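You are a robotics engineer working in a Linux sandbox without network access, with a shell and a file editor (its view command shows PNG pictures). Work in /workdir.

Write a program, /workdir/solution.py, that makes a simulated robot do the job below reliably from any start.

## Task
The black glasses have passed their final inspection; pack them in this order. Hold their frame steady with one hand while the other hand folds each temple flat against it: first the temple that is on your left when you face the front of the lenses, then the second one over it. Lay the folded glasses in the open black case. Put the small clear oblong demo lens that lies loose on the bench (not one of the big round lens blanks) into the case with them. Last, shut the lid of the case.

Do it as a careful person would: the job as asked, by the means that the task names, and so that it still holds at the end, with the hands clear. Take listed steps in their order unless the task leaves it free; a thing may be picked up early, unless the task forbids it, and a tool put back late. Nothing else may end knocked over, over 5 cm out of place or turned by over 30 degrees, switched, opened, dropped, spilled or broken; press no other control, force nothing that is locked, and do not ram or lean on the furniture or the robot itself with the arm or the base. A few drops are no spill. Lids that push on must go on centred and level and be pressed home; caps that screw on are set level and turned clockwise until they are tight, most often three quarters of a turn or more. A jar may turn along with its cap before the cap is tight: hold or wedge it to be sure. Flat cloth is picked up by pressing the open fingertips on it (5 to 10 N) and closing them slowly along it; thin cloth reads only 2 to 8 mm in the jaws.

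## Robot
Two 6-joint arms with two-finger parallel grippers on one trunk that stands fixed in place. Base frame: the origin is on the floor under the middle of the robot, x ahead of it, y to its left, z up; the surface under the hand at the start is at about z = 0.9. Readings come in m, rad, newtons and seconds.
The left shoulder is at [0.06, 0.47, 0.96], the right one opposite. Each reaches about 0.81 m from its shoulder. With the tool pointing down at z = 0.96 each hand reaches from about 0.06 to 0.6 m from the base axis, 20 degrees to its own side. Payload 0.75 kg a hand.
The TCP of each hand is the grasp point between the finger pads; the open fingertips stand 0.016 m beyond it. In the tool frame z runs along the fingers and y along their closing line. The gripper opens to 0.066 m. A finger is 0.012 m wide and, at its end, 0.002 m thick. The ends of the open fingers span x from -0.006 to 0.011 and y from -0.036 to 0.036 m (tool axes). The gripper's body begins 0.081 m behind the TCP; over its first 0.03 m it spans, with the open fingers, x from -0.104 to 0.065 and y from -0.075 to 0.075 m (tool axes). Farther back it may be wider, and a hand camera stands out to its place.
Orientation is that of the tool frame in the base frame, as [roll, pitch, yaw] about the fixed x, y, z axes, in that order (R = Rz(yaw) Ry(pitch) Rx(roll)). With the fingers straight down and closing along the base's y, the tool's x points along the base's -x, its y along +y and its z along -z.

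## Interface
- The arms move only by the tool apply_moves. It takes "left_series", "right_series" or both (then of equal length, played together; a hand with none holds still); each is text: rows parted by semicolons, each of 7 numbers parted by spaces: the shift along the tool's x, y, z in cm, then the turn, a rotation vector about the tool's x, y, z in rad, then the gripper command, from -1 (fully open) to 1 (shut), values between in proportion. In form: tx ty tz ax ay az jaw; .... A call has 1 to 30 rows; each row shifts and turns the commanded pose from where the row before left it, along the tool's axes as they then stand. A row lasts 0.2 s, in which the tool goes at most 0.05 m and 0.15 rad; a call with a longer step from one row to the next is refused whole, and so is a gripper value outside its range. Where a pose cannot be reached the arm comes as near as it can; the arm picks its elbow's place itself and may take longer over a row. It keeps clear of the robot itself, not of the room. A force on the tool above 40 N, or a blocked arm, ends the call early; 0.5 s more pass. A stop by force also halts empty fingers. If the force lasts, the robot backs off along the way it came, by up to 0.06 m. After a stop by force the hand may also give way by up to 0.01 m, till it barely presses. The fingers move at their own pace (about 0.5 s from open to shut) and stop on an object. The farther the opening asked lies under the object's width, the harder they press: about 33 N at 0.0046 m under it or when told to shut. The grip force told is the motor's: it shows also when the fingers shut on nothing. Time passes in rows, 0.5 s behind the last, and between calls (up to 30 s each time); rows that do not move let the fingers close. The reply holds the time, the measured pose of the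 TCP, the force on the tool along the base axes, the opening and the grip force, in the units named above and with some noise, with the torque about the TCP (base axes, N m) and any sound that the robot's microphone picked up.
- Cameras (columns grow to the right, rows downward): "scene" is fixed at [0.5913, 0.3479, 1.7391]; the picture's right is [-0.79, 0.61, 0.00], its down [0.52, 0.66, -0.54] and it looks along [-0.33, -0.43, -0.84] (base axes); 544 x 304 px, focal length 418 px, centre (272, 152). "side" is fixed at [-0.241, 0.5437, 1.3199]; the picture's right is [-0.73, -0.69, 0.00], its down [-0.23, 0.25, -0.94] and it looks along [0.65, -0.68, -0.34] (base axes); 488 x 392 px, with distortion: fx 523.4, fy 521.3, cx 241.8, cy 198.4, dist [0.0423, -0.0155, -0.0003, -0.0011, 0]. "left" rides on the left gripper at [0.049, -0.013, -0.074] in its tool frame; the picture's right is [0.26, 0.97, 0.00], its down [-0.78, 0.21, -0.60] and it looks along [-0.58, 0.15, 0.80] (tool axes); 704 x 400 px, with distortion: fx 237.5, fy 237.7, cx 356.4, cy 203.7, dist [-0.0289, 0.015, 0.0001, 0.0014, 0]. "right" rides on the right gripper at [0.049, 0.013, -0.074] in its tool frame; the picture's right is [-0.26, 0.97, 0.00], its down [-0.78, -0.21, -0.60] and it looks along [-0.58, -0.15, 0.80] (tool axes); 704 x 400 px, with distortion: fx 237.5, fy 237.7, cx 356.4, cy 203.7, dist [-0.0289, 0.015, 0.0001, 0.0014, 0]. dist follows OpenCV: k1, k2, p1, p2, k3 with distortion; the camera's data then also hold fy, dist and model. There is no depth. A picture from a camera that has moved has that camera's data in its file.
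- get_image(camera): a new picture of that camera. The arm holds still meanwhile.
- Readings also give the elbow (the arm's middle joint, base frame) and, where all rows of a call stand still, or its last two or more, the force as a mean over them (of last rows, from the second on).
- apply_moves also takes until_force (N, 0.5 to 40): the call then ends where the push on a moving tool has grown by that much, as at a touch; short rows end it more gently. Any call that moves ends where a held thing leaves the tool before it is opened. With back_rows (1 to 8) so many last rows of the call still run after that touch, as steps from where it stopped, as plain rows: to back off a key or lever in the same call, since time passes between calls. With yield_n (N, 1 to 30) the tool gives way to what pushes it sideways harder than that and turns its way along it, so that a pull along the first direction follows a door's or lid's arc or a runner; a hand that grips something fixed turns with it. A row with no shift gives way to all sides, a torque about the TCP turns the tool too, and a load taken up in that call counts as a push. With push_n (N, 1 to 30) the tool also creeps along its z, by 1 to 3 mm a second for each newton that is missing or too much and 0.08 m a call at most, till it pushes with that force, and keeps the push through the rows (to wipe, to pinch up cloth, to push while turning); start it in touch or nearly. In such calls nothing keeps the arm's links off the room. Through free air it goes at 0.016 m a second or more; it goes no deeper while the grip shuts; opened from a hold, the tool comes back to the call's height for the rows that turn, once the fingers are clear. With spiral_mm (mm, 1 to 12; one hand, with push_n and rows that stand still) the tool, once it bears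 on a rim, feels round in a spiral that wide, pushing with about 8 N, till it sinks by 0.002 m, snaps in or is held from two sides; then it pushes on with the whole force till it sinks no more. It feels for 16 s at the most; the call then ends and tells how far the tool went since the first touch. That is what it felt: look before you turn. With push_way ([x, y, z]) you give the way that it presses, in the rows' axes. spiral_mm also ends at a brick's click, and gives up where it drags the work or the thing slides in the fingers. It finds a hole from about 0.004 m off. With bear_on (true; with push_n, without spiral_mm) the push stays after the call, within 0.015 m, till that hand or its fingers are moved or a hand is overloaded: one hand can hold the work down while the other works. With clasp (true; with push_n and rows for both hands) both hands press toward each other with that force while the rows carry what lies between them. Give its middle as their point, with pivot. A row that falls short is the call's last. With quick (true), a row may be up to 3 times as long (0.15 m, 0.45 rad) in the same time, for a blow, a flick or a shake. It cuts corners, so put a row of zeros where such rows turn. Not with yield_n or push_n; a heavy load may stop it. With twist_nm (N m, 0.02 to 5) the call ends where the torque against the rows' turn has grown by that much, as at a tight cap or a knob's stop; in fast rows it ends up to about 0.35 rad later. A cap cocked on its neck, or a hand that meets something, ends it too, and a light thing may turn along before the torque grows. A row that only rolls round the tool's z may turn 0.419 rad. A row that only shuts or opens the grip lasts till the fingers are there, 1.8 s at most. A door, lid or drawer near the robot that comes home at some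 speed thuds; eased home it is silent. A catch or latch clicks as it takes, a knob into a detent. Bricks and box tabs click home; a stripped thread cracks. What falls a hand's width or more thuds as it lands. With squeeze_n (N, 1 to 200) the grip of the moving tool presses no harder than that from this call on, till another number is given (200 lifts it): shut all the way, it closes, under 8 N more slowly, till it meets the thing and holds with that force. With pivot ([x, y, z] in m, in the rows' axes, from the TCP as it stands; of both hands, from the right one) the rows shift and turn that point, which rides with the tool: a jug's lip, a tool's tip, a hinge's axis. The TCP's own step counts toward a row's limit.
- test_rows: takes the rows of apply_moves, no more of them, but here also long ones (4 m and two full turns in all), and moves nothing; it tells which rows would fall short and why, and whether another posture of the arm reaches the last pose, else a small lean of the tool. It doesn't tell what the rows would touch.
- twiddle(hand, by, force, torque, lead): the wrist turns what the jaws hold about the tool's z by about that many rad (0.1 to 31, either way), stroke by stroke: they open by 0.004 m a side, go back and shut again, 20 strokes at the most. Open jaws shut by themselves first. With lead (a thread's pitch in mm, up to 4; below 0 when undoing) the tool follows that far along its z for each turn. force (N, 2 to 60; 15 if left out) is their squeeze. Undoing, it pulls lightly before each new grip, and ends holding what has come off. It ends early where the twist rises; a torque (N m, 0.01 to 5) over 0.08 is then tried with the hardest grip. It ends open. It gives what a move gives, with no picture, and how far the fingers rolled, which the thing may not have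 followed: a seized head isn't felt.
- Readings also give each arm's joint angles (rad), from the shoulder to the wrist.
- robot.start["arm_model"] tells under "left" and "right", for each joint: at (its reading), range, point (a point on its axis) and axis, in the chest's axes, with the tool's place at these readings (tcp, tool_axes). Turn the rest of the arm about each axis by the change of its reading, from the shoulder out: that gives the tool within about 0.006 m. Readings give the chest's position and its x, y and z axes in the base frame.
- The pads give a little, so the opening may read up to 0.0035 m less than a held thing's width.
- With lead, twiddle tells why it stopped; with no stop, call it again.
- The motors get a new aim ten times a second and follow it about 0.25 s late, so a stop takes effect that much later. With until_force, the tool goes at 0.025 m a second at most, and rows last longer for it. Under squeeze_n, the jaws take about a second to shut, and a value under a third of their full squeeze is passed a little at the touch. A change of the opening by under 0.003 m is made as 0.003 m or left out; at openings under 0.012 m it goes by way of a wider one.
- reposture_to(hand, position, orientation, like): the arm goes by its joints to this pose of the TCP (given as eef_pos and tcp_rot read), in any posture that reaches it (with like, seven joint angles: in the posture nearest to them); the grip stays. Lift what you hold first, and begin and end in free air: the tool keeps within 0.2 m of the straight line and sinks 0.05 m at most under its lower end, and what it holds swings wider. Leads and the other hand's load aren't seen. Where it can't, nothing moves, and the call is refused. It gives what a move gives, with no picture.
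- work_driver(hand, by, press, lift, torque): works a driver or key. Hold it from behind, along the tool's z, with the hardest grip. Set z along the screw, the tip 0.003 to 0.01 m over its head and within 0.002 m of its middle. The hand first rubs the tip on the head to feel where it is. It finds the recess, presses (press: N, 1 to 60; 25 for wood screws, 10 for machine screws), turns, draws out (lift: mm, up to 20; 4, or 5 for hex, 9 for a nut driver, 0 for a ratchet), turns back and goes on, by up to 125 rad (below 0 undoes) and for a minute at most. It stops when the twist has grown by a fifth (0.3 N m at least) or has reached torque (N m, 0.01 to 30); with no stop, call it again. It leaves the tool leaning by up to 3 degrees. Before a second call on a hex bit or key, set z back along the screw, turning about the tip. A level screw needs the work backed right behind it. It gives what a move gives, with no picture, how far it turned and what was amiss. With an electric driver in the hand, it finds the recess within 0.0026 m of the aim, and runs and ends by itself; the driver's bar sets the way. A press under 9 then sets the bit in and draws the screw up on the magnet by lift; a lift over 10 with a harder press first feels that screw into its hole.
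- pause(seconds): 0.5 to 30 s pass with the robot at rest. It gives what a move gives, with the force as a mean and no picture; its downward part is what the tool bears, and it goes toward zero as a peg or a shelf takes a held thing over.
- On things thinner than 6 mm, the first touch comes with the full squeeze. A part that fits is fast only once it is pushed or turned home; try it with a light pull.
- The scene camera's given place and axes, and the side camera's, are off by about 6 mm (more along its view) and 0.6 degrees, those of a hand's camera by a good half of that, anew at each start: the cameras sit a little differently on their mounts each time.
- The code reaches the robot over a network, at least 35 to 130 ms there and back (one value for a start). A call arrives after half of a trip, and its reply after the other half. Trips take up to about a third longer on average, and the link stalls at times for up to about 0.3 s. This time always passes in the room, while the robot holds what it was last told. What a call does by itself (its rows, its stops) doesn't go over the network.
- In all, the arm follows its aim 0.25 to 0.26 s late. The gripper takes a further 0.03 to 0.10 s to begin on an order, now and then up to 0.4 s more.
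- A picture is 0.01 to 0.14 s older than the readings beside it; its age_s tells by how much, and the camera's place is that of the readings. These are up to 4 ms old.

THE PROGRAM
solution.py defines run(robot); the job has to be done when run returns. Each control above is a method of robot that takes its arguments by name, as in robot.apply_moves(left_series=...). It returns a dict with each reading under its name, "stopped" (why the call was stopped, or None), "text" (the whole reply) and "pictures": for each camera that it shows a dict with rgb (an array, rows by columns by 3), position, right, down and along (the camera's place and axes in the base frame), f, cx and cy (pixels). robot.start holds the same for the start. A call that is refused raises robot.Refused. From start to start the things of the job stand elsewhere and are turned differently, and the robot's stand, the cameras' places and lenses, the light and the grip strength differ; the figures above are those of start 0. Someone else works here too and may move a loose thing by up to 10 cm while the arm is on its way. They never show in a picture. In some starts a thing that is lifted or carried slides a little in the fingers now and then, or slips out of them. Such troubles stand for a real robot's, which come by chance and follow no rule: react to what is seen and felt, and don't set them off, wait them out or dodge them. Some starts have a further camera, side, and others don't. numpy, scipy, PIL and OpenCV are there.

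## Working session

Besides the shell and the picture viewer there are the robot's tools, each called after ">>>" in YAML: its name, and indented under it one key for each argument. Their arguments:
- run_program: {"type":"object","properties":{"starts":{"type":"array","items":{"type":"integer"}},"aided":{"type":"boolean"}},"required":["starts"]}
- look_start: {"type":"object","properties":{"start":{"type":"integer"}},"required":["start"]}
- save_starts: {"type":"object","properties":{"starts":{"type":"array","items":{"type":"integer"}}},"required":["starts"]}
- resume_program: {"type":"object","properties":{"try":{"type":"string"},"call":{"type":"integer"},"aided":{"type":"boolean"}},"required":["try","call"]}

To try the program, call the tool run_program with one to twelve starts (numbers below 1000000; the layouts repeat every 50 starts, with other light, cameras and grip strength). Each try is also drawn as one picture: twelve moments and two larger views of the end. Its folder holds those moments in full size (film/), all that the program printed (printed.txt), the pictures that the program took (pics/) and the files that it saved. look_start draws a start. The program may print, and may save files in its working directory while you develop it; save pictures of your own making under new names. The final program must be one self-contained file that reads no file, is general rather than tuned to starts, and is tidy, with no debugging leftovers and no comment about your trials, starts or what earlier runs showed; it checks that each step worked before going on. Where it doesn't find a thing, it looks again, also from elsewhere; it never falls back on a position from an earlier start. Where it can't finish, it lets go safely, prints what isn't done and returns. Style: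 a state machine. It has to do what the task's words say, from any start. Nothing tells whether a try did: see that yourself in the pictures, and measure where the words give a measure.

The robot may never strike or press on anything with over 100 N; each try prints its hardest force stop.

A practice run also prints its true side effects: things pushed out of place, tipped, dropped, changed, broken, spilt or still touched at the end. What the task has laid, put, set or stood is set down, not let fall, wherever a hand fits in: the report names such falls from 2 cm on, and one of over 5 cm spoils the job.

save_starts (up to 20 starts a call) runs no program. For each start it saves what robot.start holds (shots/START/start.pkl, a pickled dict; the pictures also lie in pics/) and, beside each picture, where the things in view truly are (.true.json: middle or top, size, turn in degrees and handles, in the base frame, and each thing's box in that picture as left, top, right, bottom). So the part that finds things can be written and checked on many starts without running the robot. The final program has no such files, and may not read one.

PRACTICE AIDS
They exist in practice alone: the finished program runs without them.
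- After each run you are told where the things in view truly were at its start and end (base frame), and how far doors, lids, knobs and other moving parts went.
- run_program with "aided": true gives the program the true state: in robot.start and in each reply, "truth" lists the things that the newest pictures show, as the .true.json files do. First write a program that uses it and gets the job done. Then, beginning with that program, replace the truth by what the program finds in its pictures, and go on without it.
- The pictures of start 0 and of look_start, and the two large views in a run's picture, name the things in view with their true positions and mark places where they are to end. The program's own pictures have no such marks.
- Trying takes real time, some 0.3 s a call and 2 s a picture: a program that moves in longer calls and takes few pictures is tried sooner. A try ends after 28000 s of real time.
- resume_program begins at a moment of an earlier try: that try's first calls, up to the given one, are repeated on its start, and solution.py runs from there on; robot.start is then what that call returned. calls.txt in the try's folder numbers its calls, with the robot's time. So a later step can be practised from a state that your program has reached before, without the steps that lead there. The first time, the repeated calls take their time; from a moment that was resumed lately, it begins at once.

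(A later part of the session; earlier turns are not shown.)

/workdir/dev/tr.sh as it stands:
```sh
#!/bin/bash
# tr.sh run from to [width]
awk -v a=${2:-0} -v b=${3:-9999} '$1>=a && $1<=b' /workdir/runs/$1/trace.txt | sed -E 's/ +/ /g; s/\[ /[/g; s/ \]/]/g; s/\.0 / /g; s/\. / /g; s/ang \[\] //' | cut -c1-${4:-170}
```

```bash
cd /workdir/dev; cat parts/p6_planner.py
```

```text
# ---------------------------------------------------------------- where the hands go

AMPLE = 0.012  # slack beyond which one way is as good as another
SAG = 0.01     # a hand may hang this far below its path
LEFT_TEMPLE, RIGHT_TEMPLE = 0, 1
FOLDED = Glasses.FOLDED
Grip = collections.namedtuple("Grip", "pose opening squeeze press widths")
Errand = collections.namedtuple("Errand", "arm grip spot")  # with a spot, the thing is only to be moved there


def at_tips(axes, point):
    """The tool's pose that has these axes and puts the fingertips at a point."""
    return frame(axes, point - axes @ TIPS)


def frame_grips(any_way=False):
    """Pinches on one lens of the glasses; unless any way will do, the camera has the temples in view."""
    for lean, side, flip in itertools.product(rad([0, 12, -12, 24, -24, 34, -34]), (-1, 1), (-1, 1)):
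        if any_way or flip == side:
            axes = rz(side * rad(5)) @ ry(lean) @ rz(np.pi * (flip < 0)) @ DOWN
            tips = [side * 0.035, -0.0012, 0.012] + 0.01 * axes[:, 2]
            yield Grip(at_tips(axes, tips), 0.034, 200, 0.0, (0.0035, 0.0105))


def lens_grips(any_way=False):
    """Grips on the lens's edge, with the fingertips on the bench; along it, unless any way will do."""
    for lean, quarter in itertools.product(rad([0, 10, -10, 20, -20, 30, -30]), range(4)):
        # A leaning finger meets the thin lens with its lower corner only, so that is what is aimed.
        tips = [-np.clip(0.024 * lean, -0.0085, 0.0085), 0, 0.0067 * np.sin(abs(lean)) - 0.0022]
        pose = frame(rz(quarter * np.pi / 2)) @ at_tips(ry(lean) @ DOWN, tips)
        if quarter % 2:
            yield Grip(pose, WIDEST, 14, 0.0035, (0.0475, 0.0545))
        elif any_way:
            yield Grip(pose, 0.052, 14, 0.0035, (0.0275, 0.0345))


def grips_on(thing, any_way=False):
    return (frame_grips if type(thing) is Glasses else lens_grips)(any_way)


def temple_push(temple, angle, slant):
    """In the glasses' frame: shut fingertips against the outer side of a temple at this angle."""
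    side = 1 if temple == RIGHT_TEMPLE else -1
    tips = Glasses.HINGE * [side, 1, 1] + rz(side * angle) @ [side * 0.008, 0.085, 0]
    return at_tips(rz(-side * slant[0]) @ rx(-slant[1]) @ rz(np.pi / 2) @ DOWN, tips)


def lid_grips():
    """In the lid's frame: pinches on the wall at its free edge, with one finger slanting down to its floor."""
    for slant, cant, roll in itertools.product(
            rad([45, 24, 14, 90]), rad([0, 15, -15, 27, -27, 36, -36]), (0, np.pi)):
        across, along = rx(slant) @ UP, rx(slant) @ [0, 1, 0]
        width = np.array([0, -0.001, 0.014]) @ across
        depth = 0.012 / np.sin(slant) - 0.005 * abs(cant)
        tips = [0, -0.03, Case.HINGE[2]] + depth * along + width / 2 * across
        pose = at_tips(rx(np.pi / 2 + slant) @ ry(cant) @ rz(roll) @ DOWN, tips)
        yield Grip(pose, 0.034, 15, 0.0, (0.0015, 0.019))


def lid_push(case, angle, axes):
    """Shut fingertips on the lid's back at this angle; as it turns, they slide a little toward its hinge."""
    out, back = (np.interp(angle, rad([0, 35, 70]), mm) / 1000 for mm in ([51, 53, 60], [19, 22, 26]))
    return case.pose @ at_tips(axes, Case.HINGE + rx(-angle) @ [0, -out, back])


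class Space:
    """What an arm has to keep clear of. Fingers and load may touch the bench and the work, if there is any."""

    def __init__(self, arm, room, width, other, things, work=(), load=None):
        self.arm, self.room, self.width, self.other, self.at_work = arm, room, width, other, len(work) > 0
        far = [np.full((1, 3), 9.0)]
        self.aside = cKDTree(np.vstack(far + [thing.points() + rise * UP for thing in things for rise in (0, SAG)]))
        self.all = cKDTree(np.vstack([self.aside.data] + [thing.points() for thing in work]))
        self.load = np.zeros((0, 3)) if load is None else load.points()[::3]

    def slack(self, joints):
        """By how much the arm at these joint angles could be off without harm."""
        reach = 0.15 * leeway(joints)
        if reach < 0:
            return reach
        balls = self.arm.balls(joints, self.width)
        load = np.column_stack([carry(self.arm.forward(joints), self.load), np.full(len(self.load), 0.003)])
        ends, rest = np.vstack([load, balls[:FINGERS]]), balls[FINGERS:]
        wary = rest if self.at_work else np.vstack([ends, rest])
        return min(reach,
                   (wary[:, 2] - wary[:, 3]).min() - BENCH,
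                   self.room.clearance(wary).min(),
                   self.room.clearance(ends).min() + 0.032,
                   gap(wary, self.other) - 0.015,
                   gap(ends, self.other[FINGERS:]) - 0.01,
                   (self.all.query(rest[:, :3])[0] - rest[:, 3]).min() - 0.004,
                   (self.aside.query(ends[:, :3])[0] - ends[:, 3]).min())

    def finger_room(self, pose):
        """How far the fingers are from all things, the work included."""
        fingers = self.arm.balls(self.arm.solve(pose), self.width)[:FINGERS]
        return (self.all.query(fingers[:, :3])[0] - fingers[:, 3]).min()

    def least(self, path, bound=-0.01):
        """The least slack along a path of joint angles; it gives up once that is under a bound."""
        least = AMPLE
        for joints in path:
            least = min(least, self.slack(joints))
            if least <= bound:
                break
        return least

    def along(self, poses, bound=-0.01, step=0.04):
        """The least slack on straight lines through poses."""
        way = poses[:1] + [pose for a, b in zip(poses, poses[1:]) for pose in straight(a, b, step, 0.3)]
        path = self.arm.trace(way)
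        reach = 0.15 * min(map(leeway, path))
        return reach if reach <= bound else self.least(path, bound)

    def detours(self, start, goal):
        """Places to go by: none at first, then higher and higher ones, then any."""
        yield []
        for rise in (0.025, 0.05, 0.08, 0.12):
            over = [self.arm.solve(self.arm.in_reach(shifted(self.arm.forward(end), rise * UP)))
                    for end in (start, goal)]
            yield from (over[:1], over[1:], over)
        chance = np.random.default_rng(0)
        for scale in np.linspace(0.1, 0.6, 150):
            aside = scale * chance.normal([0, -0.7, 0.3, 0, 0, 0], [0.7, 0.5, 0.7, 0.7, 0.7, 1])
            yield [start + (goal - start) * t + aside for t in np.sort(chance.uniform(size=2))]

    def route(self, goal):
        """A clear path of joint angles from where the arm is."""
        start = self.arm.joints
        enough = min(AMPLE, self.slack(start), self.slack(goal)) - 0.002

        def options():
            for vias in self.detours(start, goal):
                yield [joints for a, b in zip([start] + vias, vias + [goal]) for joints in self.arm.swing(a, b)]

        return choose(options(), self.least, f"way for the {self.arm.side} arm", enough, min(enough, 0) - 0.006)


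def rate(options, slack, enough=AMPLE, least=0.0):
    """The first option with enough slack, or else the one with the most over the least; and its slack."""
    found = None, -1.0
    for option in options:
        value = slack(option, least)
        if value >= enough:
            return option, AMPLE
        if value > least:
            found, least = (option, value), value
    return found


def choose(options, slack, what, enough=AMPLE, least=0.0):
    found = rate(options, slack, enough, least)[0]
    if found is None:
        raise Blocked(f"there is no clear {what}")
    return found


class Planner:
    """Knows where the things are, and works out grips and poses that keep clear of everything else."""

    def __init__(self, body, room):
        self.body, self.room = body, room
        self.things = {}   # by kind: what lies on the bench or in the case
        self.held = {}     # by arm: what it holds, in the tool's frame
        self.grips = {}    # by arm: its latest grip
        self.packed = {}   # by kind: what lies in the case, in the case's frame
        self.missing = {}  # by kind: how a thing lay before it went from its place
        self.attempts = collections.Counter()  # by arm and pose: what has been tried in vain

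    def note(self, thing):
        """Take a new measurement; what lies in the case goes with it."""
        self.things[type(thing)] = thing
        if type(thing) is Case:
            self.things.update({kind: inside.placed(thing.pose @ inside.pose) for kind, inside in self.packed.items()})

    def note_packed(self, thing):
        self.note(thing)
        self.packed[type(thing)] = thing.placed(inverse(self.things[Case].pose) @ thing.pose)

    def in_case(self, thing):
        return type(thing) is not Case and Case in self.things and thing.ready and self.things[Case].holds(thing)

    def handicap(self, arm, pose, more=0):
        """The slack that counts against a grip or a berth for the attempts made with it."""
        key = arm, pose.round(3).tobytes()
        self.attempts[key] += more
        return 0.005 * self.attempts[key]

    def space(self, arm, width, work=(), load=None, without=(), other=None):
        """The arm's space, with some things taken as work and some kinds left out."""
        partner = self.body.other(arm)
        things = list(self.things.values())
        if Case in self.missing:
            things.append(self.missing[Case])
        if other is None:
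            other = partner.balls(partner.joints, partner.width)
            if partner in self.held:
                things.append(self.in_hand(partner))
        left_out = {type(thing) for thing in [*work, load]} | set(without)
        return Space(arm, self.room, width, other, [thing for thing in things if type(thing) not in left_out],
                     work, load)

    def in_hand(self, arm):
        return self.held[arm].placed(arm.pose @ self.held[arm].pose)

    def home(self, arm):
        return arm.solve(frame(DOWN, [0.24, np.sign(arm.shoulder[1]) * 0.36, BENCH + 0.19]))

    def aside(self, arm):
        """The other arm's balls as it waits for this one to do its work."""
        partner = self.body.other(arm)
        return partner.balls(self.home(partner), WIDEST)

    @staticmethod
    def way_in(arm, pose, drop=None):
        """Two stops before a pose, and the pose. The last stretch is a drop, or else along the fingers."""
        low = arm.in_reach(backed(pose, 0.03) if drop is None else shifted(pose, drop * UP))
        return [arm.in_reach(backed(low, 0.05)), low, pose]

    def viewpoints(self, arm, points, count):
        """Joint angles from which the hand's camera has these points in clear view, from different sides."""
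        space = self.space(arm, WIDEST, load=self.held.get(arm))
        target, options = points.mean(0), []
        lowest = BENCH + (0.145 if Case in self.missing else 0.11)
        for bearing, tilt, roll, distance in itertools.product(
                rad(np.arange(0, 360, 45)), rad([12, 35]), rad(np.arange(0, 360, 45)), (0.2, 0.26)):
            axes = rz(bearing) @ ry(tilt) @ rz(roll) @ DOWN
            camera = target - distance * axes @ unit(np.array([-0.24, 0, 1]))
            pose = frame(axes, camera - axes @ arm.mount[:3, 3])
            joints = arm.solve(pose)
            if pose[2, 3] > lowest and leeway(joints) > 0.1 and camera[2] - target[2] > 0.7 * distance:
                _, down, ahead = carry(inverse(pose @ arm.mount), points).T
                hidden = np.mean(np.abs(down / ahead + 0.5) > 0.33)  # out of the strip above the fingers
                beyond_edge = arm in self.held and pose[0, 3] < self.room.edge + 0.04
                options.append((joints, camera, hidden + beyond_edge))
        last, cameras = arm.joints, []
        for _ in range(count):
            options.sort(key=lambda option: np.abs(option[0] - last).sum() + 6 * option[2])
            for joints, camera, _ in options:
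                if all(norm(camera - used) > 0.08 for used in cameras) and space.slack(joints) > AMPLE:
                    last = joints
                    cameras.append(camera)
                    yield joints
                    break

    # ---- taking things up and passing them on

    def grip_slack(self, arm, thing, grip, bound):
        way = self.way_in(arm, thing.pose @ grip.pose)
        if min(leeway(arm.solve(pose)) for pose in way) < 0:
            return -1.0
        space = self.space(arm, grip.opening, [thing], other=self.aside(arm))
        return space.along(way, bound) - self.handicap(arm, grip.pose)

    def lift(self, arm):
        """The stops on the way up for a thing just taken: it is first drawn out from under what overhangs it."""
        space = self.space(arm, arm.width, [self.in_hand(arm)], self.held[arm])
        asides = [shifted(arm.pose, rz(bearing) @ [far, 0, 0.006])
                  for far, bearing in itertools.product((0.015, 0.03, 0.05), rad(np.arange(0, 360, 45)))]
        ways = (self.way_in(arm, pose)[::-1] for pose in [arm.pose] + asides)
        enough = min(space.slack(arm.joints), 0.008) - 0.002
        return rate(ways, lambda way, bound: space.along([arm.pose] + way, bound, 0.006), enough, -1.0)[0][:2]

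    def packing_grips(self, arm, thing):
        """The grips in which a hand could have a thing folded and then stow it, each with its slack."""
        rated = []
        for grip in grips_on(thing):
            load = thing.placed(inverse(grip.pose))
            slack = self.stowage(arm, load)[1]
            if slack > 0 and not thing.ready:
                slack = min(slack, self.station(arm, load)[1])
            if slack > 0:
                rated.append((Errand(arm, grip, None), slack))
        return rated

    def fetch(self, thing, rated, least=0.0):
        """The best of these rated errands for a thing as it lies, and its slack."""
        def slack(option, bound):
            errand, most = option
            return most if most <= bound else min(most, self.grip_slack(errand.arm, thing, errand.grip, bound))

        option, value = rate(rated, slack, AMPLE * 2 / 3, least)
        return (option[0], min(option[1], value)) if option else (None, value)

    def spots(self, thing):
        """Free places for a thing between the arms."""
        others = [other for other in self.things.values() if type(other) is not type(thing)]
        shape = thing.lying(np.eye(3), BENCH)
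        for x, y, yaw in itertools.product(self.room.edge + np.arange(0.04, 0.24, 0.02),
                                           np.arange(-0.2, 0.21, 0.02), rad(np.arange(0, 360, 20))):
            spot = shape.placed(frame(rz(yaw), [x, y, 0]) @ shape.pose)
            points = spot.points()[::2]
            if self.room.bears(points) and ground_gap(points, others).min() > 0.025:
                yield spot

    def relay(self, thing, takes, thens):
        """The errand, from the first rated ones, that leaves a thing where one of the second ones fits it."""
        def bother(spot):
            stretch = max(norm(spot.pose[:3, 3] - arm.shoulder) for arm in self.body.arms)
            inside = min(spot.points()[:, 0].min() - self.room.edge, 0.05)
            return stretch - inside + 0.01 * apart(spot.pose, thing.pose)[1]

        takes = [take for take in takes if take[1] > 0]
        most = min(max((slack for _, slack in rated), default=0.0) for rated in (takes, thens))
        found, least = None, 0.0
        for spot in sorted(self.spots(thing), key=bother) if most > 0 else ():
            then = self.fetch(spot, thens, least)[1]
            if then > least:
                errand, slack = self.fetch(spot, takes, least)
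                if errand:
                    found, least = errand._replace(spot=spot), min(slack, then)
                if least >= most - 0.002:
                    break
        return found, least - 0.002

    def errands(self, thing):
        """Rated ways to take a thing: to pack it at once, to move it first, or to fold it and then move it."""
        def takes(any_way):
            return [(Errand(arm, grip, None), self.grip_slack(arm, thing, grip, 0.0))
                    for arm in self.body.arms[::-1] for grip in grips_on(thing, any_way)]

        thens = []
        for arm in self.body.arms:
            thens.append(self.packing_grips(arm, thing))
            yield self.fetch(thing, thens[-1])
        for then in thens:
            yield self.relay(thing, takes(any_way=True), then)
        if not thing.ready:
            folded = thing.bent(FOLDED)
            holds = [(errand, min(slack, self.station(errand.arm, thing.placed(inverse(errand.grip.pose)))[1]))
                     for errand, slack in takes(any_way=False) if slack > 0]
            for arm in self.body.arms:
                yield self.relay(folded, holds, self.packing_grips(arm, folded))

    def errand(self, thing):
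        return choose(self.errands(thing), lambda rated, _: rated[1], f"way to take the {thing.NAME}", AMPLE / 2)[0]

    def free_spot(self, arm, wanted=None):
        """Where an arm can set its load down: at the wanted spot, or else near it."""
        load = self.held[arm]
        near = (wanted or self.in_hand(arm)).middle()

        def spots():
            yield from [load.placed(wanted.pose)] if wanted else []
            yield from sorted(self.spots(load), key=lambda spot: norm(spot.middle() - near))

        def slack(spot, bound):
            space = self.space(arm, self.grips[arm].opening, [spot], other=self.aside(arm))
            way = self.way_in(arm, spot.pose @ inverse(load.pose))
            return space.along(way, bound) - self.handicap(arm, spot.pose)

        return choose(spots(), slack, f"spot for the {load.NAME}", 0.0, -0.005)

    # ---- folding

    def slant(self, holder, joints, load, temple, least=0.0):
        """How the free hand is best slanted to fold a temple of what the other holds, and its slack."""
        pose = holder.forward(joints) @ load.pose
        done = Glasses(pose, FOLDED * [1, temple == RIGHT_TEMPLE])
        space = self.space(self.body.other(holder), 0.0, [done], other=holder.balls(joints, 0.007))

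        def slack(slant, bound):
            poses = [pose @ temple_push(temple, angle, slant) for angle in rad([-15, 15, 45, 70, 95])]
            return space.along([backed(poses[0], 0.05), *poses, shifted(poses[-1], 0.04 * pose[:3, 1])], bound)

        return rate(itertools.product(rad([22, 32, 12]), rad([82, 70])), slack, AMPLE / 3, least)

    def station(self, holder, load):
        """The pose at which an arm best holds the glasses up for the other one, and the slack."""
        spaces = [self.space(holder, 0.007, load=load.bent(FOLDED * share), other=self.aside(holder))
                  for share in (0, 0.5, 1)]
        side = np.sign(holder.shoulder[1])

        def slack(pose, bound):
            joints = holder.solve(pose @ inverse(load.pose))
            least = min(space.slack(joints) for space in spaces)
            for temple in (LEFT_TEMPLE, RIGHT_TEMPLE):
                if least > bound:
                    least = min(least, self.slant(holder, joints, load, temple, bound)[1])
            return least - self.handicap(holder, pose)

        poses = (frame(rz(np.pi / 2 + side * yaw) @ rx(rad(38)), [self.room.edge + x, side * y, BENCH + z])
                 for z, x, y, yaw in itertools.product((0.05, 0.07, 0.1, 0.13), (0.09, 0.06), (0.02, -0.02, 0.06),
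                                                       rad([65, 50, 80, 35])))
        return rate(poses, slack, AMPLE * 2 / 3)

    # ---- packing

    def berths(self, load):
        """Where a thing may lie in the case, in the case's frame, and the drop that leads there."""
        if type(load) is Glasses:
            for tilt, side in itertools.product(rad([0, 8, -8, 15, -15]), (1, -1)):
                stood = load.bent(FOLDED).lying(rz(np.pi * (side < 0)) @ rx(tilt), Case.FLOOR)
                yield shifted(stood.pose, [0, -0.011 * side, 0]), 0.04
            return
        under = carry(inverse(self.things[Case].pose), self.things[Glasses].points())
        under = under[np.abs(under[:, 0]) < 0.04]
        tops = {y: under[np.abs(under[:, 1] - y) < 0.02, 2].max(initial=Case.FLOOR)
                for y in (0.0, 0.006, -0.006, 0.012, -0.012)}
        y = min(tops, key=lambda y: round(tops[y] / 0.01))
        for tilt, side in itertools.product(rad([0, 10, -10, 20, -20]), (1, -1)):
            yield frame(rz(np.pi * (side < 0)) @ rx(tilt), [0, y, tops[y] + 0.011]), 0.035

    def stowage(self, arm, load, least=0.0):
        """The best berth for what an arm holds, with its drop, and the slack."""
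        case = self.things[Case]
        glasses = type(load) is Glasses
        space = self.space(arm, 0.018 if glasses else WIDEST, [case] if glasses else [case, self.things[Glasses]],
                           load.bent(FOLDED) if glasses else load, without=self.packed, other=self.aside(arm))

        def slack(berth, bound):
            way = self.way_in(arm, case.pose @ berth[0] @ inverse(load.pose), berth[1])
            beside = space.finger_room(way[-1]) + (0.006 if glasses else -0.002)
            return beside if beside <= bound else min(beside, space.along(way, bound)) - self.handicap(arm, berth[0])

        return rate(self.berths(load), slack, AMPLE * 2 / 3, least)

    # ---- the lid

    def lid_turn(self, goals):
        """A grip on the lid and the first goal that it reaches: an angle, and a shift of the case."""
        arm, case = self.body.left, self.things[Case]
        space = self.space(arm, 0.034, [case], without=self.packed, other=self.aside(arm))
        for least, goal in itertools.product((0.004, 0.0), goals):
            frames = case.lid_frames(case.standing(*goal), 5)

            def slack(grip, bound):
                poses = [lid @ grip.pose for lid in frames]
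                way = self.way_in(arm, poses[0]) + poses[1:] + [arm.in_reach(backed(poses[-1], 0.045))]
                return space.along(way, bound) - self.handicap(arm, grip.pose)

            grip = rate(lid_grips(), slack, least=least)[0]
            if grip is not None:
                return grip, goal
        return None

    def lid_sweep(self, axes):
        """The poses that push the lid over: down behind it, and then along its arc."""
        case = self.things[Case]
        start = max(case.angles[0], rad(10))
        poses = [lid_push(case, angle, axes) for angle in np.linspace(start, rad(3), 10)]
        behind = shifted(poses[0], case.pose[:3, :3] @ rx(-start) @ [0, 0, 0.016])
        return self.way_in(self.body.left, behind, 0.04) + poses

    def rim_sweep(self, axes):
        """The poses that right a tipped case: down behind its raised front rim, and then along the rim's arc."""
        case = self.things[Case]
        stood = case.standing(Case.OPEN).pose
        rim = [carry(between(case.pose, stood, share), [0, -0.022, Case.HINGE[2]]) for share in np.linspace(0, 1, 8)]
        poses = [at_tips(stood[:3, :3] @ axes, point - 0.012 * UP) for point in rim]
        return self.way_in(self.body.left, shifted(poses[0], 0.012 * stood[:3, 1]), 0.035) + poses

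    def push_axes(self, sweep):
        """The tool's axes, in the case's frame, for a sweep with the shut fingers."""
        arm = self.body.left
        space = self.space(arm, 0.0, [self.things[Case]], without=self.packed, other=self.aside(arm))
        options = (rx(lean) @ ry(cant) @ rz(roll) @ DOWN for lean, cant, roll in itertools.product(
            rad([0, -12, 10, 20, -22, 30]), rad([0, 20, -20, 35, -35]), rad([0, 180, 90, 270])))
        return choose(options, lambda axes, bound: space.along(sweep(axes), bound), "way to push on the case")
```

```bash
cd /workdir/dev; grep -n "FOLD_SECOND\|STOW_GL" /workdir/runs/029_start58/trace.txt | head; cat t_calls.py; cat spy.py | head -80
```

```text
19:  50   99 FOLD_SECOND cpu 36 | sses [347  18 945] y138.0 t37 l 89.0 r 0.0 lens [ 383 -188  902] y-50.0 t0 case [389 246 915] y169.0 t0 b 138.0
26:  63  126 PRINT FOLD_SECOND: the temple does not lie flat
29:  64  126 FOLD_SECOND cpu 43 | sses [346  23 938] y137.0 t35 l 85.5 r 31.9 lens [ 383 -188  902] y-50.0 t0 case [389 246 915] y169.0 t0 b 138.0
31:  65  131 PRINT FOLD_SECOND: a move was cut short: stopped in row 15 (right hand): the arm was blocked; the commanded pose is now the measured one
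34:  66  131 FOLD_SECOND cpu 43 | sses [358  23 965] y110.0 t56 l 87.1 r 70.8 lens [ 383 -188  902] y-50.0 t0 case [389 246 915] y169.0 t0 b 138.0
35:  68  141 PRINT FOLD_SECOND: a move was cut short: None
38:  69  141 FOLD_SECOND cpu 44 | sses [350  15 972] y128.0 t37 l 87.8 r 74.2 lens [ 383 -188  902] y-50.0 t0 case [389 246 915] y169.0 t0 b 138.0
45:  84  166 STOW_GLASSES cpu 49 | sses [342  18 968] y124.0 t37 l 88.9 r 85.0 lens [ 383 -188  902] y-50.0 t0 case [389 246 915] y169.0 t0 b 138.0
from lib import *
run,side,a,z=sys.argv[1],sys.argv[2],int(sys.argv[3]),int(sys.argv[4])
L=pickle.load(open(f'/workdir/runs/{run}/log.pkl','rb'))
st=sorted(glob.glob(f'/workdir/runs/{run}/state_*.pkl'),key=lambda f:int(f.split('_')[-1][:-4]))[-1];d=pickle.load(open(st,'rb'))
arm=Arm.__new__(Arm);arm.__dict__.update(d['arms'][side=='right'])
for n,name,k,r,T in L['log']:
    if a<=n<=z and name!='get_image':
        arm.take_readings(r);P=arm.pose;t=T.get(sys.argv[5] if sys.argv[5:] else 'demo lens',{})
        print(n,'rows',k.get(side+'_series','').count(';')+1,'tips',(carry(P,TIPS)*1e3).round(1),'z',P[:3,2].round(2),'y',P[:3,1].round(2),'F',r[side+'_force'],'w %.4f g %.0f'%(arm.width,r[side+'_grasp_force']),'elb %.2f'%arm.joints[2],(np.array(t['centre'])*1e3).round(),t['yaw'],t['tilt'])


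# ======== dev harness
import pickle as _pk, traceback as _tb, time as _time, builtins as _bi
np.set_printoptions(precision=4,suppress=True,linewidth=200)
NAMES=('glasses','left temple','right temple','demo lens','glasses case','black case lid')
class Spy:
    def __init__(s,robot):
        s._r=robot;s.start=robot.start;s.Refused=robot.Refused;s.n=0;s.truth={};s.log=[];s.t=0;s._see(robot.start)
    def _see(s,r):
        for t in r.get('truth',[]): s.truth[t['name']]=t
        s.t=r.get('time_s',s.t);s.last=r
    def __getattr__(s,name):
        f=getattr(s._r,name)
        def call(**k):
            r=f(**k);s.n+=1;s._see(r)
            if 'heard' in r.get('text','') : D(r['text'][r['text'].find('heard'):][:80].split('\n')[0])
            if r.get('stopped'): D('STOPPED',r['stopped'])
            s.log.append((s.n,name,k,{a:b for a,b in r.items() if a not in('pictures','truth')},{n:t for n,t in s.truth.items() if n in NAMES}))
            return r
        return call
SPY=None;VIEWS=[];TRACE=[];EXTRA={};FITS=[]
def D(*a): TRACE.append('%4d %4.0f '%(SPY.n,SPY.t)+' '.join(map(str,a)))
def print(*a): D('PRINT',*a);_bi.print(*a)
def tell(t):
    return '%s %s rot %s ang %s sup %.2f/%d'%(type(t).__name__,(t.pose[:3,3]*1e3).round(1),np.degrees(Rotation.from_matrix(t.pose[:3,:3]).as_euler('xyz')).round(1),np.degrees(t.angles).round(1),t.support,t.probes)
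def tru():
    T=SPY.truth;o=[]
    for n in NAMES:
        if n in T: o.append('%s %s'%(n[0],T[n]['now']) if 'temple' in n or 'lid' in n else '%s %s y%s t%s'%(n[-4:],(np.array(T[n]['centre'])*1e3).round().astype(int),T[n]['yaw'],T[n]['tilt']))
    return ' '.join(o)
_vi=View.__init__
def _vinit(s,picture,arm,other):
    _vi(s,picture,arm,other)
    if SPY: s.n=SPY.n;VIEWS.append(dict(n=SPY.n,side=arm.side,read=arm.read,width=arm.width,oread=other.read,owidth=other.width,pic={k:v for k,v in picture.items() if k!='rgb'},truth=SPY.log[-1][4] if SPY.log else {}))
View.__init__=_vinit
def _after(cls,name,fn):
    f=getattr(cls,name)
    def g(*a,**k):
        r=f(*a,**k);fn(r,*a,**k);return r
    setattr(cls,name,g)
def _keep(tag,t,views): FITS.append((SPY.n,tag,type(t).__name__,t.pose,t.angles,[v.n for v in views],t.support,t.probes))
def _track(r,s,kind,views): D('  track',tell(r),'newest %.2f/%d'%(lambda t:(t.support,t.probes))(r.placed(r.pose).judge(views[-1:])));_keep('track',r,views)
_after(Hands,'track',_track)
def _load(r,s,arm,v):
    t=s.plan.held[arm];t=t.placed(t.pose).judge([v.from_frame(v.tool)]);_keep('load',t,[v]);T=SPY.truth.get(t.NAME)
    D('  load',tell(t),'w %.4f'%arm.width,'' if not T else 'err %s tilt %s/%.0f'%(((s.plan.in_hand(arm).pose[:3,3]-T['centre'])*1e3).round(),T['tilt'],np.degrees(np.arccos(s.plan.in_hand(arm).pose[2,2]))))
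_after(Hands,'refit_load',_load)
_after(Hands,'temple_angle',lambda r,s,h,t:D('  temple',tell(s.plan.held[h]),'|',tru()))
_after(Hands,'measure_lid',lambda r,s,**k:D('  lid',tell(s.plan.things[Case])))
_after(Hands,'survey',lambda r,s:[D('  found',tell(t)) for t in list(s.plan.things.values())+list(s.plan.missing.values())]+[D('  edge',s.plan.room.edge)])
_after(Hands,'found',lambda r,s,t:D('  found',tell(t)))
_after(Hands,'check_packed',lambda r,s,a:[D('  packed',tell(s.plan.packed[k])[:-11],'%.2f'%s.plan.things[k].support) for k in s.plan.packed])
_after(Hands,'grasp',lambda r,s,arm,g:D('  grasp',arm.side,'%.4f'%arm.width))
_lose=Hands.lose
def _l(s,t,why): D('  lose',tell(t),why);_lose(s,t,why)
Hands.lose=_l
def _snap(job):
    h=job.hands;r,job.robot,job.body.robot=job.robot,None,None
    try: _pk.dump(_Dump(job),open('state_%d.pkl'%SPY.n,'wb'))
    finally: job.robot=job.body.robot=r
class _P(_pk.Pickler):
    def reducer_override(s,o):
        if isinstance(o,type) and globals().get(o.__name__) is o: return str,('@'+o.__name__,)
        return NotImplemented
def _Dump(job):
    h=job.hands;p=h.plan;side=lambda a:a.side;th=lambda t:(type(t).__name__,t.pose,t.angles)
    d=dict(arms=[dict(a.__dict__) for a in job.body.arms],truth=SPY.truth,n=SPY.n)
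    if p: d.update(shade={a.side:v for a,v in p.room.shade.items()},room={k:v for k,v in p.room.__dict__.items() if k in('height','edge','carved','margin')},things=[th(t) for t in p.things.values()],held={a.side:th(t) for a,t in p.held.items()},packed=[k.__name__ for k in p.packed],
        grips={a.side:tuple(g) for a,g in p.grips.items()},exits={a.side:e for a,e in h.exits.items()},missing=[th(t) for t in p.missing.values()],errand=job.errand and (job.errand[0].side,job.errand[1] and tuple(job.errand[1]),job.errand[2] and th(job.errand[2])))
    return d
def _G(g): return Grip(*g[:4],g[4] if isinstance(g[4],tuple) else (g[4]-.0035,g[4]+.0035))
def restore(d,robot):
    job=Job.__new__(Job);job.station=None;job.robot=robot;b=job.body=Body.__new__(Body);b.robot=robot;b.clicked=False
    b.left,b.right=b.arms=Arm.__new__(Arm),Arm.__new__(Arm)
    for a,x in zip(b.arms,d['arms']): a.__dict__.update(x)
    A=dict(left=b.left,right=b.right);th=lambda t:globals()[t[0]](t[1],t[2]);h=job.hands=Hands(b);h.lifted={Glasses,Lens}
    room=Room.__new__(Room);room.plan=floor_plan(Room.XS,Room.YS,BENCH);room.margin=.012;room.carved=d['room']['height'];room.shade={A[a]:v for a,v in d.get('shade',{}).items()};room.__dict__.update(d['room']);room.leave_out([])
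    p=h.plan=Planner(b,room);p.things={type(t):t for t in map(th,d['things'])};p.held={A[a]:th(t) for a,t in d['held'].items()};[p.note_packed(p.things[globals()[k]]) for k in d['packed'] if Case in p.things]
    p.grips={A[a]:_G(g) for a,g in d['grips'].items()};h.exits={A[a]:e for a,e in d['exits'].items()};p.missing={type(t):t for t in map(th,d['missing'])}
```

```bash
cd /workdir/dev; ./tr.sh 029_start58 36 84 210; python3 t_calls.py 029_start58 right 50 70 glasses; python3 t_calls.py 029_start58 left 50 70 glasses
```

```text
 37 73 load Glasses [37.8 -4.2 18.3] rot [180 0 -5.] ang [-0.5 0.2] sup 0.52/51 w 0.0073 err [-4 -2 -3.] tilt 0/0
 37 73 FOLD_FIRST cpu 30 | sses [332 -2 949] y-103 t0 l 0.2 r 0 lens [383 -188 902] y-50 t0 case [389 246 915] y169 t0 b 138.0
 39 79 load Glasses [37.8 -4.2 18.3] rot [180 0 -5.] ang [-0.5 0.2] sup 0.46/51 w 0.0073 err [-5 2 -3.] tilt 38/38
 40 79 temple Glasses [37.8 -4.2 18.3] rot [180 0 -5.] ang [0 0.2] sup 0.00/0 | sses [346 16 950] y139 t38 l 0.1 r 0 lens [383 -188 902] y-50 t0 case [389 246 915] y169 t0 b 138.0
 42 86 sight off [1 0 1.] [1 -1 -1.] [0.5 0.2]
 46 94 temple Glasses [37.8 -4.2 18.3] rot [180 0 -5.] ang [78.5 0.2] sup 0.00/0 | sses [346 17 947] y139 t37 l 79.1 r 0 lens [383 -188 902] y-50 t0 case [389 246 915] y169 t0 b 138.0
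 48 96 temple Glasses [37.8 -4.2 18.3] rot [180 0 -5.] ang [88.5 0.2] sup 0.00/0 | sses [348 19 946] y138 t37 l 89 r 0 lens [383 -188 902] y-50 t0 case [389 246 915] y169 t0 b 138.0
 50 99 temple Glasses [37.8 -4.2 18.3] rot [180 0 -5.] ang [88.5 0.2] sup 0.00/0 | sses [347 18 945] y138 t37 l 89 r 0 lens [383 -188 902] y-50 t0 case [389 246 915] y169 t0 b 138.0
 50 99 FOLD_SECOND cpu 36 | sses [347 18 945] y138 t37 l 89 r 0 lens [383 -188 902] y-50 t0 case [389 246 915] y169 t0 b 138.0
 51 99 load Glasses [37.8 -4.2 18.3] rot [180 0 -5.] ang [88.5 0.2] sup 0.51/49 w 0.0073 err [-4 1 -2.] tilt 37/38
 52 99 temple Glasses [37.8 -4.2 18.3] rot [180 0 -5.] ang [88.5 55.5] sup 0.00/0 | sses [347 18 945] y138 t37 l 89 r 0 lens [383 -188 902] y-50 t0 case [389 246 915] y169 t0 b 138.0
 55 115 sight off [2 -1 1.] [0 -1 -0.] [88.5 0.]
 59 121 temple Glasses [37.8 -4.2 18.3] rot [180 0 -5.] ang [88.5 0.] sup 0.00/0 | sses [356 29 935] y126 t35 l 85.3 r 42.2 lens [383 -188 902] y-50 t0 case [389 246 915] y169 t0 b 138.0
 61 123 temple Glasses [37.8 -4.2 18.3] rot [180 0 -5.] ang [88.5 0.] sup 0.00/0 | sses [360 33 931] y120 t35 l 85.4 r 50.1 lens [383 -188 902] y-50 t0 case [389 246 915] y169 t0 b 138.0
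 63 126 temple Glasses [37.8 -4.2 18.3] rot [180 0 -5.] ang [88.5 0.] sup 0.00/0 | sses [347 23 938] y137 t35 l 85.5 r 32 lens [383 -188 902] y-50 t0 case [389 246 915] y169 t0 b 138.0
 63 126 PRINT FOLD_SECOND: the temple does not lie flat
 63 126 RECOVER cpu 42 | sses [347 23 938] y137 t35 l 85.5 r 32 lens [383 -188 902] y-50 t0 case [389 246 915] y169 t0 b 138.0
 64 126 load Glasses [37.8 -4.2 18.3] rot [180 0 -5.] ang [88.5 0.] sup 0.13/51 w 0.0076 err [-3 -1 -1.] tilt 35/38
 64 126 FOLD_SECOND cpu 43 | sses [346 23 938] y137 t35 l 85.5 r 31.9 lens [383 -188 902] y-50 t0 case [389 246 915] y169 t0 b 138.0
 65 131 STOPPED stopped in row 15 (right hand): the arm was blocked; the commanded pose is now the measured one
 65 131 PRINT FOLD_SECOND: a move was cut short: stopped in row 15 (right hand): the arm was blocked; the commanded pose is now the measured one
 65 131 RECOVER cpu 43 | sses [357 23 964] y110 t56 l 84.2 r 54 lens [383 -188 902] y-50 t0 case [389 246 915] y169 t0 b 138.0
 66 131 load Glasses [36.5 -5.3 -10.] rot [175.4 45.1 -6.3] ang [88.2 0.] sup 0.55/63 w 0.0070 err [-5 3 1.] tilt 56/57
 66 131 FOLD_SECOND cpu 43 | sses [358 23 965] y110 t56 l 87.1 r 70.8 lens [383 -188 902] y-50 t0 case [389 246 915] y169 t0 b 138.0
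 68 141 PRINT FOLD_SECOND: a move was cut short: None
 68 141 RECOVER cpu 43 | sses [350 15 972] y128 t37 l 87.8 r 74.2 lens [383 -188 902] y-50 t0 case [389 246 915] y169 t0 b 138.0
 69 141 load Glasses [36.5 -5.3 -10.] rot [175.4 45.1 -6.3] ang [88.2 0.] sup 0.40/61 w 0.0067 err [-5 2 -0.] tilt 37/39
 69 141 FOLD_SECOND cpu 44 | sses [350 15 972] y128 t37 l 87.8 r 74.2 lens [383 -188 902] y-50 t0 case [389 246 915] y169 t0 b 138.0
 71 143 load Glasses [36.5 -5.3 -10.] rot [175.4 45.1 -6.3] ang [88.2 0.] sup 0.40/61 w 0.0067 err [-5 2 -0.] tilt 36/38
 72 143 temple Glasses [36.5 -5.3 -10.] rot [175.4 45.1 -6.3] ang [88.2 75.] sup 0.00/0 | sses [343 18 970] y124 t36 l 87.8 r 74.3 lens [383 -188 902] y-50 t0 case [389 246 915] y169 t0 b 138.0
 75 155 sight off [1 -3 -1.] [1 -1 -0.] [88.2 73.5]
 80 162 temple Glasses [36.5 -5.3 -10.] rot [175.4 45.1 -6.3] ang [88.2 75.] sup 0.00/0 | sses [342 18 969] y124 t37 l 88.3 r 74.7 lens [383 -188 902] y-50 t0 case [389 246 915] y169 t0 b 138.0
 82 164 temple Glasses [36.5 -5.3 -10.] rot [175.4 45.1 -6.3] ang [88.2 85.] sup 0.00/0 | sses [342 18 969] y124 t37 l 88.9 r 84.8 lens [383 -188 902] y-50 t0 case [389 246 915] y169 t0 b 138.0
 84 166 temple Glasses [36.5 -5.3 -10.] rot [175.4 45.1 -6.3] ang [88.2 85.] sup 0.00/0 | sses [342 18 968] y124 t37 l 88.9 r 85 lens [383 -188 902] y-50 t0 case [389 246 915] y169 t0 b 138.0
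 84 166 STOW_GLASSES cpu 49 | sses [342 18 968] y124 t37 l 88.9 r 85 lens [383 -188 902] y-50 t0 case [389 246 915] y169 t0 b 138.0
53 rows 30 tips [221.5 -37.7 933.8] z [ 0.18  0.37 -0.91] y [-0.94  0.34 -0.05] F [1.8, -0.7, -8.4] w 0.0000 g 23 elb 1.84 [345.  17. 944.] 138.0 36
54 rows 28 tips [ 250.3  -36.8 1009.2] z [ 0.69  0.24 -0.68] y [ 0.52 -0.82  0.24] F [1.7, 0.4, -8.0] w 0.0000 g 23 elb 1.77 [346.  17. 944.] 138.0 36
56 rows 4 tips [283.1 -22.6 980.7] z [ 0.7   0.26 -0.67] y [ 0.51 -0.83  0.22] F [-4.4, -11.3, 4.7] w 0.0000 g 23 elb 1.76 [351.  22. 940.] 135.0 34
57 rows 2 tips [285.9 -22.4 978.9] z [ 0.7   0.25 -0.67] y [ 0.51 -0.83  0.23] F [-5.4, -14.8, 3.4] w 0.0000 g 23 elb 1.76 [351.  23. 939.] 135.0 34
58 rows 8 tips [340.6 -19.6 951.8] z [ 0.72  0.23 -0.66] y [ 0.49 -0.84  0.24] F [-6.2, -18.7, 5.5] w 0.0000 g 23 elb 1.72 [356.  29. 935.] 126.0 35
60 rows 3 tips [353.7 -12.  943.6] z [ 0.73  0.23 -0.65] y [ 0.48 -0.85  0.24] F [-6.5, -20.4, 6.7] w 0.0000 g 22 elb 1.69 [360.  33. 931.] 120.0 35
62 rows 5 tips [327.7 -34.  963. ] z [ 0.72  0.23 -0.66] y [ 0.49 -0.84  0.24] F [6.5, 13.6, -2.9] w 0.0000 g 22 elb 1.78 [347.  23. 938.] 136.0 35
65 rows 30 tips [ 342.  -132.3  992.8] z [ 0.62  0.02 -0.78] y [-0.21 -0.96 -0.2 ] F [-5.3, -8.7, -0.6] w 0.0661 g 0 elb 1.83 [357.  23. 964.] 110.0 56
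67 rows 29 tips [ 237.7 -358.  1069.2] z [-0.01 -0.   -1.  ] y [ 0.  1. -0.] F [9.0, 6.9, 4.9] w 0.0661 g 0 elb 1.94 [359.  24. 965.] 111.0 56
68 rows 1 tips [ 237.2 -358.2 1068.9] z [-0.01 -0.   -1.  ] y [ 0.  1. -0.] F [7.7, 5.2, 3.1] w 0.0661 g 0 elb 1.94 [350.  15. 972.] 128.0 37
70 rows 1 tips [ 236.9 -358.2 1068.7] z [-0.01 -0.   -1.  ] y [ 0.  1. -0.] F [7.9, 5.3, 3.3] w 0.0661 g 0 elb 1.94 [343.  18. 970.] 124.0 36
53 rows 1 tips [368.5  -3.1 943.2] z [-0.4  -0.47 -0.79] y [ 0.57  0.54 -0.62] F [-3.0, 2.8, 0.1] w 0.0073 g 29 elb 0.92 [345.  17. 944.] 138.0 36
54 rows 1 tips [368.6  -3.1 942.7] z [-0.4  -0.47 -0.79] y [ 0.57  0.54 -0.62] F [-1.9, 2.1, 0.7] w 0.0073 g 30 elb 0.92 [346.  17. 944.] 138.0 36
56 rows 1 tips [372.6   0.5 941. ] z [-0.4  -0.46 -0.79] y [ 0.58  0.54 -0.61] F [2.8, 2.4, 0.8] w 0.0076 g 29 elb 0.92 [351.  22. 940.] 135.0 34
57 rows 1 tips [373.1   0.8 940.3] z [-0.4  -0.46 -0.79] y [ 0.58  0.54 -0.61] F [3.9, 0.5, -0.1] w 0.0081 g 29 elb 0.92 [351.  23. 939.] 135.0 34
58 rows 1 tips [374.6   2.3 938.9] z [-0.39 -0.46 -0.8 ] y [ 0.59  0.54 -0.6 ] F [2.9, 4.0, -1.4] w 0.0101 g 29 elb 0.92 [356.  29. 935.] 126.0 35
60 rows 1 tips [376.2   4.4 937.2] z [-0.39 -0.45 -0.8 ] y [ 0.6   0.54 -0.6 ] F [0.4, 7.2, -2.1] w 0.0118 g 29 elb 0.92 [360.  33. 931.] 120.0 35
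62 rows 1 tips [370.8   0.2 938.7] z [-0.4  -0.46 -0.79] y [ 0.57  0.55 -0.61] F [-0.5, 3.4, -1.1] w 0.0076 g 29 elb 0.92 [347.  23. 938.] 136.0 35
65 rows 1 tips [370.5  -5.8 942.6] z [-0.4  -0.48 -0.78] y [ 0.49  0.61 -0.63] F [-2.9, 1.8, -1.8] w 0.0070 g 29 elb 0.92 [357.  23. 964.] 110.0 56
67 rows 1 tips [372.1  -4.7 943.1] z [-0.4  -0.48 -0.78] y [ 0.49  0.61 -0.63] F [-5.8, 5.0, -2.0] w 0.0070 g 29 elb 0.92 [359.  24. 965.] 111.0 56
68 rows 9 tips [375.2 -12.5 973.7] z [ 0.06 -0.84 -0.54] y [ 0.63  0.46 -0.63] F [14.7, -13.1, -1.8] w 0.0067 g 29 elb 1.67 [350.  15. 972.] 128.0 37
70 rows 3 tips [366.2 -12.5 974. ] z [ 0.02 -0.86 -0.51] y [ 0.69  0.38 -0.61] F [-0.7, -2.6, 1.8] w 0.0067 g 28 elb 1.69 [343.  18. 970.] 124.0 36
```

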